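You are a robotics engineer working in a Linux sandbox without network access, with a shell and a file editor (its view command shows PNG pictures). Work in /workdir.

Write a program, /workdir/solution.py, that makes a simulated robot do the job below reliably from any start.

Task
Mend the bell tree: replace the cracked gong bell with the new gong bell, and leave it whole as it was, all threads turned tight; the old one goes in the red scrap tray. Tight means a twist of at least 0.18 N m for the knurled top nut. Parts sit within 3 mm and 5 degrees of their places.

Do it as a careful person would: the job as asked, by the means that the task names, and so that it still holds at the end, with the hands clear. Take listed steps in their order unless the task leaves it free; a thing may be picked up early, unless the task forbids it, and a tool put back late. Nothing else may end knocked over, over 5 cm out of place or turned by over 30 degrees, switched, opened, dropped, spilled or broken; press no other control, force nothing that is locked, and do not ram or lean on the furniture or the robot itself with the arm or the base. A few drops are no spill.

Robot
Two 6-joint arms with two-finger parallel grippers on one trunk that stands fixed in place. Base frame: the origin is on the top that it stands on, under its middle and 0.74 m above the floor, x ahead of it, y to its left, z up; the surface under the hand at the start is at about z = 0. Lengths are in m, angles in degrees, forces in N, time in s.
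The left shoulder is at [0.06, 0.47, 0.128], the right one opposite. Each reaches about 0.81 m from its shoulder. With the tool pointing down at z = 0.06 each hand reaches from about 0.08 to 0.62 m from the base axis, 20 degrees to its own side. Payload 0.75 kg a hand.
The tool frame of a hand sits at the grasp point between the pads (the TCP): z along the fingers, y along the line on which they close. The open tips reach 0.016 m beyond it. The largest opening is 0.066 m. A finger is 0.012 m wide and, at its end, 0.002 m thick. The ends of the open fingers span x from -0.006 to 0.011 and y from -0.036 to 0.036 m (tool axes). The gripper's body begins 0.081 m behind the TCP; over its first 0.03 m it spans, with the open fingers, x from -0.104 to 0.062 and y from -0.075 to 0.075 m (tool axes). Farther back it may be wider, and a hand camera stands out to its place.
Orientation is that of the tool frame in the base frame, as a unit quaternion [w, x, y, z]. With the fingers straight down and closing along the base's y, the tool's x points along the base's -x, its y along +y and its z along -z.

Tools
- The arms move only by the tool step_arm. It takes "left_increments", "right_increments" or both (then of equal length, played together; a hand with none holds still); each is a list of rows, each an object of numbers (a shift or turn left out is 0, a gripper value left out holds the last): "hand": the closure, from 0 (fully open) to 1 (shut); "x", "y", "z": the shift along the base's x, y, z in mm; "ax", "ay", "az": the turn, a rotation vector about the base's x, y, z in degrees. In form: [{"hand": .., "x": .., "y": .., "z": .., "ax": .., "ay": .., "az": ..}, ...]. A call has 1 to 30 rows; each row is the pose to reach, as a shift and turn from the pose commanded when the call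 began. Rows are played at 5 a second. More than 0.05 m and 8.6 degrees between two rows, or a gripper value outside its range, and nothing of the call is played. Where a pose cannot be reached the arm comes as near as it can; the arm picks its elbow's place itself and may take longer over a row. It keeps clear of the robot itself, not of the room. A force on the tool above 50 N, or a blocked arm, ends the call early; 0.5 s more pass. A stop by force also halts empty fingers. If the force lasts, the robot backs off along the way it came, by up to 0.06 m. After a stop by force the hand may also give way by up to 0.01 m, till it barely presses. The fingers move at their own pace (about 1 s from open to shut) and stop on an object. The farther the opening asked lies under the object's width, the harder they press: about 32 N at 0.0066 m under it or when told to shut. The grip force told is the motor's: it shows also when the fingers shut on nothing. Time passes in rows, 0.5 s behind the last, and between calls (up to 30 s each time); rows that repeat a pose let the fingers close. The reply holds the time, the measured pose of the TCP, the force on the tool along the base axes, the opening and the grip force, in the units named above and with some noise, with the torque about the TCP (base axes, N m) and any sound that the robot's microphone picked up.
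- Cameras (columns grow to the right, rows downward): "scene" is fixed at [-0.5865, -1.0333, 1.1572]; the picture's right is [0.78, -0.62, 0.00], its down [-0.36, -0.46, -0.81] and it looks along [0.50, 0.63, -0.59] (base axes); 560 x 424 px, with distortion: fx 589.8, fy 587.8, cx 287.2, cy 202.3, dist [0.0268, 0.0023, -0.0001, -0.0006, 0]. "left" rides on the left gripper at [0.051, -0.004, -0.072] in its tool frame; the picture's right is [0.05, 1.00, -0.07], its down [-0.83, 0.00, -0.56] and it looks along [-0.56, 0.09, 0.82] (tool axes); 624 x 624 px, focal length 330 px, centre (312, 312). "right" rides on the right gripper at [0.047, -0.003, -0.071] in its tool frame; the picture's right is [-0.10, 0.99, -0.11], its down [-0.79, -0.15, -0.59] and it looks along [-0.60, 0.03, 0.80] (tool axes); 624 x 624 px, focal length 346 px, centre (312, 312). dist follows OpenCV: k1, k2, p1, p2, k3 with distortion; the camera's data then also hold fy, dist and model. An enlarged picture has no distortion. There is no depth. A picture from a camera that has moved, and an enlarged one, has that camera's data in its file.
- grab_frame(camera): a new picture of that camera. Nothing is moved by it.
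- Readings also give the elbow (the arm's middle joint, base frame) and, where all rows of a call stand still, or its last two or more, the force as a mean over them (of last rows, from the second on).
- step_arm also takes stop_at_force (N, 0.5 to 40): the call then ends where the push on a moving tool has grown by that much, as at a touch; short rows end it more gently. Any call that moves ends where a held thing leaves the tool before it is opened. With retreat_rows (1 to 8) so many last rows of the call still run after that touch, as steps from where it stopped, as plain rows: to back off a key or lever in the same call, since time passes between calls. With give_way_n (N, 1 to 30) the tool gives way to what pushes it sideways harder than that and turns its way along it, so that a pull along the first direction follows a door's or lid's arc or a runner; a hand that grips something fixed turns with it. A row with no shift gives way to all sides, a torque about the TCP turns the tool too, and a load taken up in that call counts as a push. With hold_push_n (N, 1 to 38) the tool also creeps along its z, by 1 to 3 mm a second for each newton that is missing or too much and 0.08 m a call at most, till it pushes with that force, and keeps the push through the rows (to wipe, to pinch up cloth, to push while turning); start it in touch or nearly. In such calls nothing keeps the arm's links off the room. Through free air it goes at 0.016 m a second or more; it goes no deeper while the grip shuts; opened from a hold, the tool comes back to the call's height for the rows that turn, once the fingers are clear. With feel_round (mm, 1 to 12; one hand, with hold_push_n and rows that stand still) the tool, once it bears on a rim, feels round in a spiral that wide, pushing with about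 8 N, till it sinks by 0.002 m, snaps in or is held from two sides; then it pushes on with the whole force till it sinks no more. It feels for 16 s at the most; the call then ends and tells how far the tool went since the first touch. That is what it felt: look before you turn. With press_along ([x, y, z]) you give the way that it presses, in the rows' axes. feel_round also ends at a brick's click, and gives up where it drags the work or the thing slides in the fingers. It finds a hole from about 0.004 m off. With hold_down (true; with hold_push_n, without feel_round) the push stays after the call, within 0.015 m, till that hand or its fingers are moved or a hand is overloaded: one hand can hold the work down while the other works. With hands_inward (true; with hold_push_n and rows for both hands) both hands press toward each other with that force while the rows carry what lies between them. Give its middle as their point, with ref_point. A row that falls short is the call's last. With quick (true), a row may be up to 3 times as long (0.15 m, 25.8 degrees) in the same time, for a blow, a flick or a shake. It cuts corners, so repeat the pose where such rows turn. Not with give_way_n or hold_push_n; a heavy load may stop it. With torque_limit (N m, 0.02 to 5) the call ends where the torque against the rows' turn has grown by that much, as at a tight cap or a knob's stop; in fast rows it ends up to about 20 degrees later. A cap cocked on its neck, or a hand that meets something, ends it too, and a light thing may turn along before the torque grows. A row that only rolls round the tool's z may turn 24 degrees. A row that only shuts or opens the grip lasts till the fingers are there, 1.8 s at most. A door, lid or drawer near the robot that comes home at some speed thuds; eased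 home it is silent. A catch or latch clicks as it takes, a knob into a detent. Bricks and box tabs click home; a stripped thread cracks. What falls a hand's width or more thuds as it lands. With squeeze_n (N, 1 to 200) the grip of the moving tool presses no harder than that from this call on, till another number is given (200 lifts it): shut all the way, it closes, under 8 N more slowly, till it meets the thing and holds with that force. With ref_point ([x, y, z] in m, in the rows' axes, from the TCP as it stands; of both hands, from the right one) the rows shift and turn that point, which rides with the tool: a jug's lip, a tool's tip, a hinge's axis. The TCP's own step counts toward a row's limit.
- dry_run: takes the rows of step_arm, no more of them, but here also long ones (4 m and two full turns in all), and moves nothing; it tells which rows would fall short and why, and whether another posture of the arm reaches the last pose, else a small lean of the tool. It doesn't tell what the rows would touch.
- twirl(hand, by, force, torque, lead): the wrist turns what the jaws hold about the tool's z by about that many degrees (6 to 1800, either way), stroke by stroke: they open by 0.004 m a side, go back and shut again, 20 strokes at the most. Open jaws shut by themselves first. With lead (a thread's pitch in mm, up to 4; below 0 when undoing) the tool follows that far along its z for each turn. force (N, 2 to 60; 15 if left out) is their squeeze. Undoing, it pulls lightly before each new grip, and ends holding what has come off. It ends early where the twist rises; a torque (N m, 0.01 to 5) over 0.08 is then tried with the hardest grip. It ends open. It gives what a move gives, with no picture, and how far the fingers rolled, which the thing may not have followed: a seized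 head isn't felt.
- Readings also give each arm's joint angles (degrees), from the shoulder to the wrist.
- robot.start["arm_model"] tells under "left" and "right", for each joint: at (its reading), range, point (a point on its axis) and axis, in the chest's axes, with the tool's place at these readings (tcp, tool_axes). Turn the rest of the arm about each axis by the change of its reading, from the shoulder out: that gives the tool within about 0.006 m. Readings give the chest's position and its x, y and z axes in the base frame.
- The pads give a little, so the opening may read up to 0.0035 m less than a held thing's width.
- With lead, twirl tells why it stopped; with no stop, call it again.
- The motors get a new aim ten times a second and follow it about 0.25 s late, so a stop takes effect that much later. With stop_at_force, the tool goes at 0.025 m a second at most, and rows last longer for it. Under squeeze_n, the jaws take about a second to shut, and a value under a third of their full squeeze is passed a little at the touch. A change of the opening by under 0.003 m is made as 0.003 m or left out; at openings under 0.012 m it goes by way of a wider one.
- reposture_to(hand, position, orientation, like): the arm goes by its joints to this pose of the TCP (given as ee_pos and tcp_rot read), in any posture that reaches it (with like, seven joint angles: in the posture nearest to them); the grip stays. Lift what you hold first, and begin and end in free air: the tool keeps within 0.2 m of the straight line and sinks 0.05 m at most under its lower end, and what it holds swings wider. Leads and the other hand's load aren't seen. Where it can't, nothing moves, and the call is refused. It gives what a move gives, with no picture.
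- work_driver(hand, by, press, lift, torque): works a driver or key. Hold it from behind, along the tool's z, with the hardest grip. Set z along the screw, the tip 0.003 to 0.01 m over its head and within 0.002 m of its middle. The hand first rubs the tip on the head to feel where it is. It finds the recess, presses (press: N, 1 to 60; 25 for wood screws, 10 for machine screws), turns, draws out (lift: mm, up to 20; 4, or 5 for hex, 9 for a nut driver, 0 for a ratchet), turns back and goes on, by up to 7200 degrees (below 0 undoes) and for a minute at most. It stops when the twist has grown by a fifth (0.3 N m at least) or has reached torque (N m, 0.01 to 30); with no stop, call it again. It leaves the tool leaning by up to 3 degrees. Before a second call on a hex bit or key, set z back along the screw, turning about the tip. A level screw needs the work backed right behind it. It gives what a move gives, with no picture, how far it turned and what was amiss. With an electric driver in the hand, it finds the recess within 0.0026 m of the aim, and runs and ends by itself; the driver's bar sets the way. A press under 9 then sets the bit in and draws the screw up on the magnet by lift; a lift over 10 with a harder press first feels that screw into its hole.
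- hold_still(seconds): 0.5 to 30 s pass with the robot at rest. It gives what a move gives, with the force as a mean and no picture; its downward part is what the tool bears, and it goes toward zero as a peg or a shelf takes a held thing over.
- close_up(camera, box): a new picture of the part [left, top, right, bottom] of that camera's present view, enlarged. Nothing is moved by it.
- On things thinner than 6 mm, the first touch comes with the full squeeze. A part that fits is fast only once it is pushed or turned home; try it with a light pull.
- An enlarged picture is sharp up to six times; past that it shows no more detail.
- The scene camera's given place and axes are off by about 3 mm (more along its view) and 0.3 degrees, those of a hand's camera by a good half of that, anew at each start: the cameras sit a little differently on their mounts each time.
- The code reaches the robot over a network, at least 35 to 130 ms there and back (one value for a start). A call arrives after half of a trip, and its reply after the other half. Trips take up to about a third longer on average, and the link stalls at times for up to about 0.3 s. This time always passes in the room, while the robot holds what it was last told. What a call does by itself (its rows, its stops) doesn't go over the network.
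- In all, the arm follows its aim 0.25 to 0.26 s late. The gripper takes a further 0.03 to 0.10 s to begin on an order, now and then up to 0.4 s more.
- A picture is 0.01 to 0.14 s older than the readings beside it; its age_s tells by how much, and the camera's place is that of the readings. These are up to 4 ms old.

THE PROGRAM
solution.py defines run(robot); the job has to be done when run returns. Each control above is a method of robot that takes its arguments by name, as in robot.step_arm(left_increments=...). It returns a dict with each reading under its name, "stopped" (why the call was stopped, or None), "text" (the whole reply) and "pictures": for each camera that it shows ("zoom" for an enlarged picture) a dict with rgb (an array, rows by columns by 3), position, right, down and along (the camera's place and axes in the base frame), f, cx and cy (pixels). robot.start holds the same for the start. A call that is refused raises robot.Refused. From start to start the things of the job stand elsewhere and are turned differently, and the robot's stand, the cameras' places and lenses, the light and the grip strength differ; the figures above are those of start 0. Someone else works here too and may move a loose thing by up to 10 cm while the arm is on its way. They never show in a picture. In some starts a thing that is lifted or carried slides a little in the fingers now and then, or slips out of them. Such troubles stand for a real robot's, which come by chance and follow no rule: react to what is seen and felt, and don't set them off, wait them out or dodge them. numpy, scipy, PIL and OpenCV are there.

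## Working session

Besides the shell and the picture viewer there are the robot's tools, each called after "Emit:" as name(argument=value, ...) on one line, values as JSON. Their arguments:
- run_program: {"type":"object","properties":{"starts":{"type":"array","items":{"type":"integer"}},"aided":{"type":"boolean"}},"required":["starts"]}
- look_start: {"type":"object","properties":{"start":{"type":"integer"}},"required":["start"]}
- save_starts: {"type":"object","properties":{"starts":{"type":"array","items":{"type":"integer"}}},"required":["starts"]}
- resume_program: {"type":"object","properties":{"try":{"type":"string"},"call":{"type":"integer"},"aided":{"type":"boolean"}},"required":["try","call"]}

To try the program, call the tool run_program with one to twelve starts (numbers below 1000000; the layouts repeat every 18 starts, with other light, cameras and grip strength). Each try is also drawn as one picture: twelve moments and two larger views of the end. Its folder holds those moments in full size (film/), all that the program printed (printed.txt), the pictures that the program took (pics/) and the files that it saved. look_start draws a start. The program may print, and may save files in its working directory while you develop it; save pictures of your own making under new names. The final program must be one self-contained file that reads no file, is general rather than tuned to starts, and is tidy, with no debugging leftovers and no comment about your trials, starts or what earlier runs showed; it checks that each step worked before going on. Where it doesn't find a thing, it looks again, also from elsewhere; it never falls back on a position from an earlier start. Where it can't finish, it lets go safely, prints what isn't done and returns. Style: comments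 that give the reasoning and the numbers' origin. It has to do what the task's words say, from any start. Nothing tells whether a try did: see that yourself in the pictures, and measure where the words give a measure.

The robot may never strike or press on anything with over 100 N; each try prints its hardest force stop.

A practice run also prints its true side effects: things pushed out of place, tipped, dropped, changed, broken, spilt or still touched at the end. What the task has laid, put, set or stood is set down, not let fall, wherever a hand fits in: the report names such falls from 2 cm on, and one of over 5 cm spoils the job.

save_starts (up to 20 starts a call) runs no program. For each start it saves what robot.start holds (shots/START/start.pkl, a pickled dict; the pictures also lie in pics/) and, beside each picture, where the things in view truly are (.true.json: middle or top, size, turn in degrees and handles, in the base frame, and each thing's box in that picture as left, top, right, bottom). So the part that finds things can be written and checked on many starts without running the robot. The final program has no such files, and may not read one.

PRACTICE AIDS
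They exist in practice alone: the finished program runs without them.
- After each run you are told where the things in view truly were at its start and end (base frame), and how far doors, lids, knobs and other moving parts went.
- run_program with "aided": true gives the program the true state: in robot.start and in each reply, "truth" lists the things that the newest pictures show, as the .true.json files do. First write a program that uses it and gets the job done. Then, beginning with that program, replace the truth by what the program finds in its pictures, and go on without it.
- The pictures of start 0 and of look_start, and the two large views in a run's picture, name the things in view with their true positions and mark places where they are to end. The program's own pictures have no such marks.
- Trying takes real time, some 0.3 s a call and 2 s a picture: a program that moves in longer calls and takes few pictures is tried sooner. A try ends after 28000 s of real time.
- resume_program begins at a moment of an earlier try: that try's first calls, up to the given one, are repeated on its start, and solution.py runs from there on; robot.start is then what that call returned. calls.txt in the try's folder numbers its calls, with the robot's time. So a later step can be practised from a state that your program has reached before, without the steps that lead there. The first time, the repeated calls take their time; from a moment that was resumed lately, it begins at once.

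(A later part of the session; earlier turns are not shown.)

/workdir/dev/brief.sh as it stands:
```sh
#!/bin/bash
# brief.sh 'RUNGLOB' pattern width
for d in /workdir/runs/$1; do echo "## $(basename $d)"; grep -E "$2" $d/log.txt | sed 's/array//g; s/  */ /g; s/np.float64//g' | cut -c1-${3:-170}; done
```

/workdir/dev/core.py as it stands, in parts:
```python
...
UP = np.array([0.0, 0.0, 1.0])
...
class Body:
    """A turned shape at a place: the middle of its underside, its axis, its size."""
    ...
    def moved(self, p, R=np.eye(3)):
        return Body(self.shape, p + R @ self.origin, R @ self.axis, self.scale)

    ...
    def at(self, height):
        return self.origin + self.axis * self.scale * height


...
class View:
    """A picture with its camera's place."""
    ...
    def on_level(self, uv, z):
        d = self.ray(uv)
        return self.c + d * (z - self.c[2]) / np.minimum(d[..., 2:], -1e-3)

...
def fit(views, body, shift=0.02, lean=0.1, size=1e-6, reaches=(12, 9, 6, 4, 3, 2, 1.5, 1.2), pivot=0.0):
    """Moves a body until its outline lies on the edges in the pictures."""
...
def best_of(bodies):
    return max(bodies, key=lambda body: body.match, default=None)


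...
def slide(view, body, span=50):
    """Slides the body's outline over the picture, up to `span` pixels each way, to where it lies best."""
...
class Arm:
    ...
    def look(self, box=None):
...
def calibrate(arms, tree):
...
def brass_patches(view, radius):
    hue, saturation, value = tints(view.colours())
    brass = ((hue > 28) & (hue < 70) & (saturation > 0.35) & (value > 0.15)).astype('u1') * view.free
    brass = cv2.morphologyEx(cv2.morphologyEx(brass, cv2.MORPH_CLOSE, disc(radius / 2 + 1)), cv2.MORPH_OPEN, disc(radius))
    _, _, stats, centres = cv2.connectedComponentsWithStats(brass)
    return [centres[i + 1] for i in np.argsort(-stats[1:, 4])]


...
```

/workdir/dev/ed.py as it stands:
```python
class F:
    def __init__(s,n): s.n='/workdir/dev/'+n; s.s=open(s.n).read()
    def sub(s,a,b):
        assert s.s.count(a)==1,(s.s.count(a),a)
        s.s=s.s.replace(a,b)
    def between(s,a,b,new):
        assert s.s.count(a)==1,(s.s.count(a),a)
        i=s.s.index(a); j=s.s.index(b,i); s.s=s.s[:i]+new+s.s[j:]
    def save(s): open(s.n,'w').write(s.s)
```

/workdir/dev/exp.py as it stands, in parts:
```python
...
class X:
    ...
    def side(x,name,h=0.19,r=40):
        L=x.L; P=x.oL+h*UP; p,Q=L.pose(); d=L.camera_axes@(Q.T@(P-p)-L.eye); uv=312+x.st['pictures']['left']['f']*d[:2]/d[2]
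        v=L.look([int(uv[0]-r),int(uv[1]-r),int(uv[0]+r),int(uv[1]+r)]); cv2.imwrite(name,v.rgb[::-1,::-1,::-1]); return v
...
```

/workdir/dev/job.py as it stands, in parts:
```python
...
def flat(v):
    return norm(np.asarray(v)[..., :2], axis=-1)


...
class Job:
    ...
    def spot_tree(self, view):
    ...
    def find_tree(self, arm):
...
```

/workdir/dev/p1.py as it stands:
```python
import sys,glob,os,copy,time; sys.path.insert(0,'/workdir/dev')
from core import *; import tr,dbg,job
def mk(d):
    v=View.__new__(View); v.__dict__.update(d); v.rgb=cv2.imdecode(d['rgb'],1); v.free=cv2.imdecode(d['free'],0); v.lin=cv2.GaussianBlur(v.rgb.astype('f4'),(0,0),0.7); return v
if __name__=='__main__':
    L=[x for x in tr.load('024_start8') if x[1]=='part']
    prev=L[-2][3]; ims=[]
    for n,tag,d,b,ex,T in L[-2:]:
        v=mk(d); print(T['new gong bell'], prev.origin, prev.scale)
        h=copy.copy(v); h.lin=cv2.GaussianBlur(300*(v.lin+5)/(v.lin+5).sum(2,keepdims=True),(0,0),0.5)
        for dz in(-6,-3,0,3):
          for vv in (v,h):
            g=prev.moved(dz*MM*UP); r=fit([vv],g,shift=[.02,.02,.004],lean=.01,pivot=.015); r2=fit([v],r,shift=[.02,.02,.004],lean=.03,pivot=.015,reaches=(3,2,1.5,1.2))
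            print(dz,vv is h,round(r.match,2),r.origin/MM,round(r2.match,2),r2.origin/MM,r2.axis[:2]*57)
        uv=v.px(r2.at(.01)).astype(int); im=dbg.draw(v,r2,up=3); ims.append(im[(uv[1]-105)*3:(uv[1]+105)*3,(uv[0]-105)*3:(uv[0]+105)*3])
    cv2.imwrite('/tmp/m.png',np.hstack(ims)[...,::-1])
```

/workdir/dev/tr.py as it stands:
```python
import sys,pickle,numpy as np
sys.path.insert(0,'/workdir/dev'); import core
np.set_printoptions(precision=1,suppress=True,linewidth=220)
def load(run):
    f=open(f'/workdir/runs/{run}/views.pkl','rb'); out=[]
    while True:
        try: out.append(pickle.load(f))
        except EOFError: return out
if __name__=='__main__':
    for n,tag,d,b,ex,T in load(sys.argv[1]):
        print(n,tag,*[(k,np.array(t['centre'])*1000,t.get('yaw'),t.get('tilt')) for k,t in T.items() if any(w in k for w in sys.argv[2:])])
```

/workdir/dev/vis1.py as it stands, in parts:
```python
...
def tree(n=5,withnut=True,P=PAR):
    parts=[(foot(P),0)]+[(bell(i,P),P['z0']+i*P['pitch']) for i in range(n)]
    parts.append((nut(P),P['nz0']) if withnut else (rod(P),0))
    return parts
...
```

View /tmp/m.png

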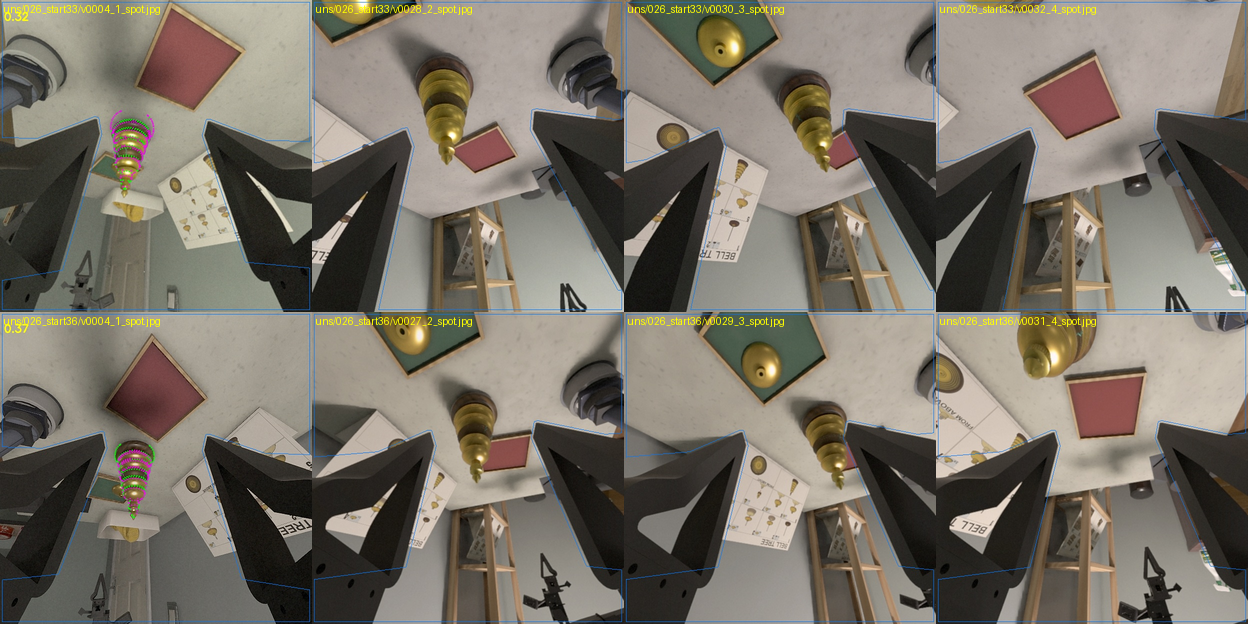

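```bash
cd /workdir; dev/brief.sh '026_start3[36]' '^(cal|both)' 130; for d in runs/026_*; do echo $(basename $d) $(grep '^cal' $d/log.txt | cut -d' ' -f2) '|' $(grep '^tree' $d/log.txt | cut -d' ' -f2 | sort | head -3) '|' $(grep '^part' $d/log.txt | grep -oE '\(0\.[0-9]+' | tr -d '(' | sort | head -2) '|' $(grep '^held' $d/log.txt | cut -d' ' -f2 | sort | head -2) '|' $(grep '^top' $d/log.txt | grep -oE '[0-9.]+ height' | cut -d' ' -f1| sort | head -3); done; grep -h '^both' runs/026_*/log.txt | sed 's/.*\] \[//' | tr '\n' ' '
```

```text
## 026_start33
cal 0.32 [220.09 -14.05 -61.64] 1.0 [-0. 0.08 0.08 2.25 6.19 -0.2 ]
cal 0.23 [ 244.6 -109.22 -177.28] 1.2011 [ 1.15 6.32 0.06 3.58 0.83 -3.36]
cal 0.23 [ 234.57 -125.59 -160.93] 1.1466 [ 2.37 8.9 0.16 2.65 -4.93 0.1 ]
cal 0.45 [ -3.45 -154.82 -142. ] 1.1598 [24.25 6.17 -0.04 3.22 -4.4 0.16]
cal 0.0 [ -3.45 -154.82 -142. ] 1.1598 [24.25 6.17 -0.04 3.22 -4.4 0.16]
cal 0.27 [ 5.42 -154.54 -140.29] 1.1386 [23.41 6.83 -0.27 3.27 -4.38 0.18]
cal 0.48 [ 101.05 -161.39 -149.78] 1.1002 [14.58 8.36 2.13 3.58 -7.82 0.51]
cal 0.49 [ 110.98 -159.97 -146.35] 1.0544 [ 13.53 9.32 3.92 3.91 -10.06 0.72]
cal 0.29 [ 96.43 -164.29 -169.32] 1.1107 [ 14.95 7.18 8.21 3.57 -13.43 0.59]
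## 026_start36
cal 0.37 [273.17 -31.69 -30.03] 1.0 [-0. 0.06 0.06 -5.22 3.91 0.48]
cal 0.35 [242.35 -41.19 -19.76] 0.9191 [ 2.54 4.92 -0. -4.47 -0.52 1.32]
cal 0.32 [273.31 -23.53 -56.62] 1.0126 [ 0.56 4.74 -0.33 -7.04 3.04 1.36]
cal 0.32 [144.07 -64.8 -57.28] 1.0274 [13.79 4.27 -0.27 -5.31 2.93 1.26]
cal 0.32 [236.21 -43.16 -57.46] 1.022 [ 3.14 4.64 -0.27 -4.53 2.66 1.26]
cal 0.35 [198.59 -41.95 -28.01] 1.016 [ 7.03 3.96 -4.58 -4.58 7.53 1.63]
cal 0.31 [227.04 -39.39 -39.32] 1.0299 [ 3.6 3.93 -3.42 -4.05 6. 1.53]
cal 0.31 [248.63 -45.41 -55.12] 1.056 [ 1.53 5.46 -4.6 -3.87 5.25 1.63]
cal 0.37 [268.55 -42.94 -67.06] 1.0678 [-0.54 6.36 -4. -3.85 3.98 1.51]
026_start20 0.51 0.52 0.51 0.53 0.53 0.59 0.64 0.63 0.59 0.5 0.55 0.54 0.57 0.58 0.65 0.62 0.63 0.61 | 0.48 0.51 0.52 | 0.56 0.63 | 0.65 0.65 | 0.62 0.62 0.63
026_start25 0.36 0.44 0.51 0.52 0.58 0.5 0.58 0.59 0.53 0.45 0.44 0.41 0.4 0.4 0.53 0.51 0.52 0.48 | 0.36 0.37 0.38 | 0.58 0.59 | 0.66 0.66 | 0.52 0.54 0.59
026_start26 0.34 0.44 0.43 0.44 0.45 0.49 0.5 0.47 0.45 0.58 0.61 0.56 0.57 0.58 0.65 0.63 0.65 0.66 | 0.43 0.53 0.56 | 0.6 0.67 | 0.7 0.73 | 0.62 0.65 0.65
026_start27 0.37 0.5 0.53 0.56 0.59 0.52 0.58 0.6 0.56 0.4 0.4 0.36 0.38 0.36 0.47 0.48 0.47 0.43 | 0.31 0.31 0.31 | 0.55 0.58 | 0.68 0.69 | 0.49 0.49 0.58
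026_start28 0.37 0.52 0.59 0.57 0.58 0.6 0.61 0.62 0.56 0.5 0.5 0.45 0.45 0.46 0.57 0.57 0.59 0.57 | 0.42 0.44 0.46 | 0.59 0.64 | 0.66 0.7 | 0.11 0.56 0.6
026_start30 0.35 0.44 0.48 0.48 0.5 0.5 0.52 0.52 0.45 0.37 0.4 0.37 0.37 0.36 0.44 0.44 0.45 0.41 | 0.32 0.33 0.35 | 0.51 0.52 | 0.61 0.67 | 0.44 0.53 0.56
026_start31 0.36 0.59 0.58 0.59 0.6 0.61 0.63 0.61 0.6 0.53 0.53 0.49 0.51 0.5 0.61 0.63 0.63 0.6 | 0.48 0.5 0.5 | 0.62 0.62 | 0.72 0.72 | 0.54 0.55 0.59
026_start32 0.37 0.53 0.55 0.58 0.57 0.59 0.62 0.62 0.57 0.52 0.56 0.49 0.51 0.5 0.63 0.61 0.61 0.61 | 0.42 0.44 0.52 | 0.6 0.61 | 0.73 0.73 | 0.62 0.64 0.65
026_start33 0.32 0.23 0.23 0.45 0.0 0.27 0.48 0.49 0.29 | | | |
026_start34 0.36 0.51 0.52 0.5 0.52 0.57 0.58 0.59 0.53 0.41 0.43 0.39 0.42 0.41 0.51 0.49 0.49 0.48 | 0.34 0.38 0.41 | 0.52 0.52 | 0.62 0.7 | 0.58 0.59 0.61
026_start35 0.38 0.54 0.56 0.57 0.57 0.59 0.64 0.64 0.59 0.5 0.52 0.49 0.5 0.5 0.61 0.61 0.62 0.59 | 0.49 0.51 0.52 | 0.65 0.66 | 0.67 0.68 | 0.63 0.65 0.67
026_start36 0.37 0.35 0.32 0.32 0.32 0.35 0.31 0.31 0.37 | | | |
0.68 0.52 0.56 0.53 0.74] 0.97 0.38 0.48 0.59 1.06] 0.49 0.43 0.5  0.64 0.52] 1.1  0.96 0.55 0.55 1.26] 0.77 0.83 0.49 0.55 0.62] 1.04 0.79 0.76 0.9  1.03] 0.44 0.45 0.32 0.45 0.77] 1.04 0.64 0.53 0.62 0.51] 0.52 0.71 0.63 0.41 0.71] 0.55 0.41 0.55 0.53 0.43] 
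```

```bash
cd /workdir/dev; ls ../runs/026_start33/pics | head -4; python3 - <<'E'
from ed import F
j=F('job.py')
j.between("    def spot_tree(","    def find_tree(",'''    def spot_tree(self, view):
        """Finds the tree anywhere in a picture, trusting the camera's given place only roughly."""
        shape, scale, unshaded = self.tree.shape, self.tree.scale, view.unshaded()
        places = [view.on_level(uv, height) - 0.11 * UP for uv in brass_patches(view, 6)[:3] for height in (0.08, 0.11, 0.14)]
        guesses = [slide(view, Body(shape, place, UP, scale)) for place in places + [self.tree.origin] if flat(place) < 0.7]
        best = None
        for _ in range(4):
            found = [fit([view], fit([unshaded], guess, shift=0.05, lean=0.03, pivot=0.11, reaches=(12, 8, 5)),
                         pivot=0.11, reaches=(4, 3, 2, 1.5, 1.2)) for guess in guesses]
            seen = best_of(body for body in found if body.shown > 0.5 and flat(body.axis) < 0.25)
            if not seen or best and seen.match < best.match + 0.01:
                break
            best = seen
            apex = best.at(0.285) - view.c
            guesses = [best.moved(apex * k) for k in (-0.12, -0.06, 0.06, 0.12)] + [best.moved(best.axis * k) for k in (-0.027, 0.027)]
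        return best if best and best.match > 0.3 else None

''')
j.save()
E
cat > p4.py <<'E'
from p1 import *
import json,pickle,drv
np.set_printoptions(precision=2,suppress=True,linewidth=220)
def loadjob(run,i=0):
    View.__setstate__=drv.back; j=pickle.load(open(f'/workdir/runs/{run}/s{i}.pkl','rb')); del View.__setstate__; return j
class Fake:
    def __init__(s,run): s.q={h:sorted(glob.glob(f'/workdir/runs/{run}/pics/*_{h}.png')) for h in('left','right')}
    def grab_frame(s,camera):
        f=s.q[camera].pop(0)
        if '000_' in f: f=s.q[camera].pop(0)
        d=json.load(open(f[:-3]+'json')); d['rgb']=cv2.imread(f)[...,::-1]; return {'pictures':{camera:d}}
if __name__=='__main__':
  for run in sys.argv[1:]:
    j=loadjob(run); R=Fake(run)
    for arm in j.arms:
        arm.robot=R; ms=[]; t0=time.time(); j.tree.origin=np.zeros(3); j.tree.scale=1
        for i in range(9):
            v=arm.look(); s=j.spot_tree(v); ms.append(s.match if s else 0)
            if s: arm.sightings.append((v, v.R @ (s.at(0.12) - v.c) / s.scale, v.R @ s.axis)); o=s.origin
        j.tree.origin=o
        r=calibrate([arm],j.tree); print(run[-7:],arm.side[0],np.array(ms),np.abs(r).max(1).round(0),round(j.tree.scale,3),round(time.time()-t0))
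E
(python3 p4.py 026_start33 026_start36 026_start20 > /tmp/a.txt 2>&1 &  python3 p4.py 026_start27 026_start30 026_start26 >/tmp/b.txt 2>&1; wait); cat /tmp/a.txt /tmp/b.txt
```

```text
000_left.json
000_left.png
000_right.json
000_right.png
start33 r [0.44 0.41 0.   0.42 0.   0.42 0.   0.47 0.  ] [1. 1. 1. 1. 1.] 0.962 15
start33 l [0.38 0.38 0.   0.   0.   0.45 0.48 0.49 0.45] [1. 1. 1. 1. 1. 1.] 0.961 20
start36 r [0.37 0.37 0.38 0.36 0.44 0.37 0.38 0.   0.  ] [2. 2. 1. 2. 2. 1. 1.] 0.989 15
start36 l [0.45 0.55 0.54 0.57 0.59 0.6  0.62 0.62 0.59] [1. 1. 1. 1. 1. 1. 2. 1. 1.] 0.988 21
start20 r [0.5  0.55 0.54 0.57 0.58 0.65 0.62 0.   0.61] [2. 1. 1. 1. 1. 1. 1. 1.] 1.013 17
start20 l [0.51 0.52 0.51 0.53 0.53 0.59 0.64 0.62 0.6 ] [2. 2. 1. 1. 1. 1. 1. 2. 1.] 1.012 20
start27 r [0.4  0.4  0.36 0.38 0.36 0.47 0.48 0.47 0.43] [2. 1. 1. 1. 1. 1. 1. 1. 1.] 0.997 19
start27 l [0.41 0.5  0.52 0.56 0.   0.52 0.59 0.59 0.56] [2. 2. 2. 1. 3. 3. 1. 2.] 0.998 19
start30 r [0.37 0.4  0.37 0.37 0.36 0.43 0.44 0.45 0.41] [2. 1. 3. 1. 1. 2. 3. 2. 1.] 0.977 15
start30 l [0.41 0.44 0.48 0.48 0.   0.5  0.52 0.52 0.45] [2. 2. 1. 0. 1. 1. 0. 1.] 0.975 20
start26 r [0.58 0.61 0.56 0.57 0.58 0.66 0.63 0.65 0.65] [0. 1. 1. 1. 1. 0. 1. 1. 0.] 1.038 21
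start26 l [0.4  0.43 0.43 0.44 0.45 0.5  0.49 0.47 0.44] [1. 1. 1. 1. 0. 1. 1. 1. 2.] 1.036 22
```

```bash
cd /workdir; ls runs/026_start35/film; python3 - <<'E'
import sys; sys.path.insert(0,'/workdir/dev')
import tr,numpy as np
for run in ('026_start35','026_start32','026_start30'):
    last=None; out=[]
    for n,tag,d,b,ex,T in tr.load(run):
        t=T.get('bell tree foot')
        if not t: continue
        c=np.r_[np.array(t['centre'][:2])*1000,t['yaw']]
        if last is not None and np.abs(c-last).max()>1.5: out.append((n,(c-last).round().astype(int).tolist()))
        last=c
    print(run,out)
E
grep '===' runs/026_start35/log.txt | tr '\n' ' '
```

```text
00_0s.png
01_48s.png
02_78s.png
03_120s.png
04_171s.png
05_218s.png
06_313s.png
07_389s.png
08_538s.png
09_741s.png
10_827s.png
11_963s.png
026_start35 [(83, [-3, -1, 3]), (95, [-3, -2, 3]), (113, [-2, 0, 2]), (125, [-4, -1, 3]), (332, [0, -5, 1]), (359, [1, -5, 0]), (382, [2, -4, -3]), (394, [1, -6, -5]), (407, [6, -3, -2]), (418, [1, -2, -2])]
026_start32 [(85, [-3, -1, 2]), (98, [-5, -2, 5]), (109, [-4, -2, 4]), (135, [-4, -2, 5]), (360, [6, -7, -7]), (387, [1, -4, -4]), (400, [2, -4, -1])]
026_start30 [(81, [-4, -1, 4]), (97, [-3, 0, 3]), (111, [-2, -1, 2]), (124, [-3, -1, 4]), (137, [-3, 1, 2]), (152, [-4, -3, 6]), (360, [2, -6, -7]), (386, [1, -3, -4]), (414, [2, -2, -3])]
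=== step 0 after call 0 === step 1 after call 47 === step 2 after call 49 === step 3 after call 161 === step 4 after call 183 === step 5 after call 207 === step 6 after call 240 === step 7 after call 276 === step 8 after call 303 === step 9 after call 332 === step 10 after call 458 
```

View /workdir/runs/026_start35/film.png

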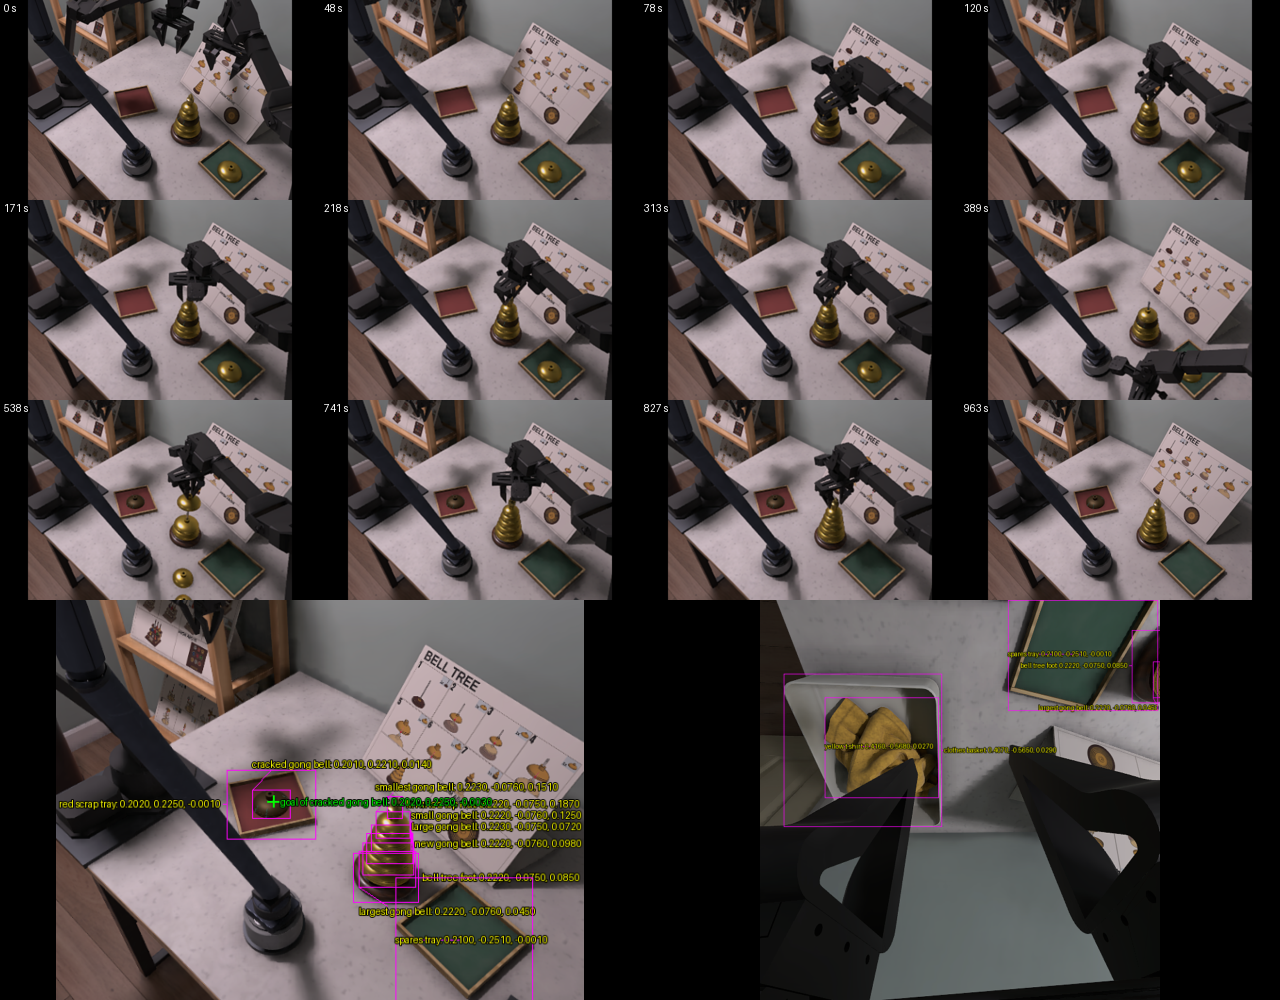

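```bash
cd /workdir; cat > dev/p5.py <<'E'
import re,sys,glob,numpy as np,os
np.set_printoptions(precision=1,suppress=True,linewidth=220)
for d in sorted(glob.glob('/workdir/runs/'+sys.argv[1])):
    L=[]
    for l in open(d+'/log.txt'):
        m=re.match(r'#(\d+) step_ (\w) \((\d+), (\[.*?\])\).* p \[(.*?)\] F (\[.*?\]) T (\[.*?\]) w (\S+) (\S+) r (\S+)',l)
        if m: L.append((int(m[1]),m[2],int(m[3]),eval(m[4]),np.array(m[5].split(),float),np.array(eval(m[6])),np.array(eval(m[7])),float(m[8]),float(m[10])))
    out=[]
    for a,b,c in zip(L,L[1:],L[2:]):
        if b[2]>20 and c[2]>20 and 20<b[7]<28:
            o=(a[4]-[60,470*(1 if a[1]=='l' else -1),0])*[1,1,0]; o/=np.linalg.norm(o); M=np.array([o,np.cross([0,0,1],o),[0,0,1]])
            out.append(np.r_[c[0],M@(b[4]-a[4]),M@(c[4]-a[4]),(M@a[5])[[0,2]],(M@b[5])[[0,2]],(M@c[5])[[0,2]],(M@c[6])[:2],(M@b[3][:3])[[0,2]],(M@np.r_[b[3][3:],0])[1]])
    if out:
        print(os.path.basename(d)[4:],np.mean(out,0)[1:])
        if len(sys.argv)>2: print(np.array(out))
E
python3 dev/p5.py '026_*'; python3 dev/p5.py '026_start32' v
```

```text
start20 [ 1.   0.1  0.7 -0.1 -0.4  0.4 -0.6  0.5 -2.7 -1.5  5.4  5.8  0.   0.1 -0.2 -2.8  0.3]
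start25 [ 0.5 -0.2  0.2 -0.9 -0.5  0.1  0.4  0.2 -0.1  0.5 -0.1  4.9  0.   0.  -0.7 -3.6 -0. ]
start26 [ 1.2 -0.6  0.4 -0.2 -0.7  0.   1.   0.6 -0.9  0.8  3.5  6.   0.1 -0.  -0.4 -5.2 -0.3]
start27 [ 1.  -0.1  0.6 -0.   0.2  0.3  1.6  0.4  0.9  1.6  0.7  4.2  0.  -0.1 -0.6 -4.9  0.2]
start28 [ 0.6  0.2  0.2 -0.7 -0.1  0.1 -0.1  0.4  0.5  1.7  2.   4.9 -0.   0.1 -0.6 -3.7  0. ]
start30 [ 0.3  0.9  0.2 -1.5  0.6  0.1 -0.5  0.1 -4.4 -0.4  2.7  6.7 -0.2  0.2 -0.6 -3.3 -0.4]
start31 [ 1.6 -0.2  0.  -0.3 -0.2 -0.1  3.4  0.9  4.7  4.4  0.2  4.   0.  -0.1 -0.6 -6.6 -0.6]
start32 [ 0.3  0.4 -0.  -1.8  0.1 -0.   0.6  0.3  0.8  1.6  1.7  5.8 -0.   0.2 -1.  -4.8 -0.2]
start34 [ 0.8  0.1  0.2 -0.8 -0.1  0.1  2.2  1.5 -0.   1.6  5.8  6.9  0.   0.1 -0.  -3.2  0.9]
start35 [-0.3 -0.2  0.1 -1.2 -0.3  0.1 -0.  -0.2 -2.   0.8  1.1  5.1 -0.1  0.1 -0.6 -4.3  0.2]
start32 [ 0.3  0.4 -0.  -1.8  0.1 -0.   0.6  0.3  0.8  1.6  1.7  5.8 -0.   0.2 -1.  -4.8 -0.2]
[[ 81.    0.1   2.5   0.5  -1.8   3.1   0.9  -1.9  -0.1   3.3   0.8   5.9   6.8  -0.3   0.3  -0.6  -1.4   0. ]
 [ 94.    1.    5.1   0.5  -2.8   5.6   1.5   5.6   2.1   2.3   2.5   1.1   7.9  -0.1   0.3  -0.5  -5.4   0.2]
 [105.   -0.5   4.3   0.4  -2.7   4.8   0.9  -0.9   0.   -5.7  -1.8   1.8   8.2  -0.2   0.3  -1.   -3.   -0.7]
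 [117.    0.9   0.9   0.9  -0.3   1.3   1.2   2.8   1.5   6.8   2.5  -1.6   1.7   0.1  -0.2  -0.8  -4.   -0.3]
 [131.   -0.    4.3   0.2  -1.7   4.5   1.5  -4.5  -0.1  -0.7  -0.8   2.3   5.7  -0.2   0.3  -1.2   0.1  -0.8]
 [148.    0.7   0.9   0.2  -0.5   0.9   0.    1.5   0.    0.3   6.7   2.4   6.5  -0.    0.2  -0.8  -5.5  -0.7]
 [344.    2.1  -0.6  -0.9   0.   -0.9  -1.7   3.5  -0.2   8.4  10.2   1.8   5.8  -0.1  -0.1  -1.9 -14.5   0.4]
 [356.   -1.9  -7.4  -0.8  -3.6  -9.9  -1.1  -2.8   0.2  -8.6  -3.    2.5   5.4   0.3   0.3  -0.5  -0.7  -0.8]
 [371.   -0.2   0.1  -0.4   0.1   0.4  -1.1   1.7   0.1  -0.4   0.7   2.1   0.    0.    0.1  -1.6  -7.4  -0.2]
 [383.    0.2  -4.   -0.5  -2.7  -4.8  -1.2  -0.6   0.    2.9  -0.7   2.6   8.4   0.1   0.3  -1.   -4.1   0.6]
 [396.    1.3  -1.3  -0.5  -3.8  -4.2  -1.2   2.5   0.1   0.    0.6  -1.8   7.    0.    0.   -0.9  -7.    0. ]]
```

```bash
cd /workdir; cat > dev/p6.py <<'E'
import re,sys,glob,numpy as np,os
for d in sorted(sum((glob.glob('/workdir/runs/'+a) for a in sys.argv[1:]),[])):
    step=0; out=[]
    for l in open(d+'/log.txt'):
        if l.startswith('==='): step=l.split()[2]
        m=re.match(r'held (\S+) \[(.*?)\] \[(.*?)\]',l)
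        if m:
            a,b=(np.array(m[i].split(),float) for i in (2,3))
            if np.linalg.norm(a)>2.6 or np.linalg.norm(b)>2.5 or float(m[1])<0.55: out.append(f'{step}:{m[1]} {a.round(1)} {b.round(0)}')
    print(os.path.basename(d),' | '.join(out))
E
python3 dev/p6.py '025_*' '026_*'; dev/brief.sh 026_start28 '^(part|spot|MISS|down|ground)' 100 | tr '\n' '|'; grep -h '^spot' runs/026_*/log.txt | sed 's/spot//; s/\. / /g; s/  */ /g' | awk '{printf "(%s %s) ", $2=="" ? $1:$(NF-2),$(NF-1)} NR%4==0{print ""}'
```

```text
025_start2 
025_start22 
025_start23 9:0.8 [ 1.   0.2 -2.5] [ 1. -0. -0.]
025_start3 
025_start6 4:0.72 [ 0.2 -0.   4.5] [-0.  0. -0.]
026_start20 2:0.73 [0.5 0.2 0.1] [ 3. -0.  0.] | 9:0.7 [-1.6  0.3  3.3] [ 0. -0.  0.]
026_start25 
026_start26 
026_start27 
026_start28 
026_start30 
026_start31 
026_start32 
026_start33 
026_start34 
026_start35 
026_start36 
## 026_start28|part new bell (0.72, ([ 218.24, -291.79, -1.78]))|spot [ 2. -276. -6.04]|down 1.0 [-0.17 -0.04 -1.59]|down 3.0 [-0.25 0.31 -1.59]|part top nut (0.64, ([ 1.47, -275.8 , -7.63]))|spot [ 2. -213. -6.04]|down 1.0 [-0.16 1.06 -0.63]|down 3.0 [-0.15 1.44 -1.12]|part smallest bell (0.76, ([ 1.61, -211.45, -7.05]))|spot [ 314. -372. -6.04]|down 1.0 [ 0.58 -0.66 0.23]|part small bell (0.72, ([ 315.26, -371.42, -4.96]))|spot [308. 216. -0.04]|down 1.0 [ 0.87 -0.97 1.36]|down 3.0 [ 1.78 -2.18 1.01]|part middle bell (0.7, ([309.96, 213.06, 1.21]))|part new bell (0.72, ([ 217.67, -292.84, -0.6 ]))|part new bell (0.71, ([ 217.52, -293.2 , 0.1 ]))|part small bell (0.78, ([ 315.46, -371.05, -4.95]))|part small bell (0.72, ([ 387.82, -339.56, -5.07]))|MISSED the small bell is not where it was|part small bell (0.72, ([ 401.82, -331.91, -6.11]))|part small bell (0.8, ([ 400.85, -333.73, -4.7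 ]))|part small bell (0.74, ([ 400.66, -334.25, -4.89]))|part smallest bell (0.76, ([ 1.3 , -210.56, -7.82]))|part smallest bell (0.76, ([ 1.62, -211.23, -7.04]))|part top nut (0.59, ([ 1.28, -275.36, -7.63]))|part top nut (0.67, ([ 1.53, -275.41, -7.78]))|(2 171) (2 234) (68 156) ([257 204) 
([251 198) (2 -276) (2 -210) (71 -270) 
([200 165) ([203 156) (2 -276) (2 -210) 
(305 -159) ([296 213) (2 -276) (2 -210) 
(71 -270) ([239 201) ([239 186) (2 -276) 
(2 -213) (314 -372) ([308 216) (2 -276) 
(2 -213) (65 -156) ([320 204) ([317 195) 
(2 -276) (2 -213) (68 -156) ([266 174) 
([263 165) (2 -276) (2 -213) (68 -156) 
([230 183) (2 -276) (2 -210) (71 -270) 
([323 207) (2 -276) (2 -210) (71 -156) 
([215 228) ([206 219) 
```

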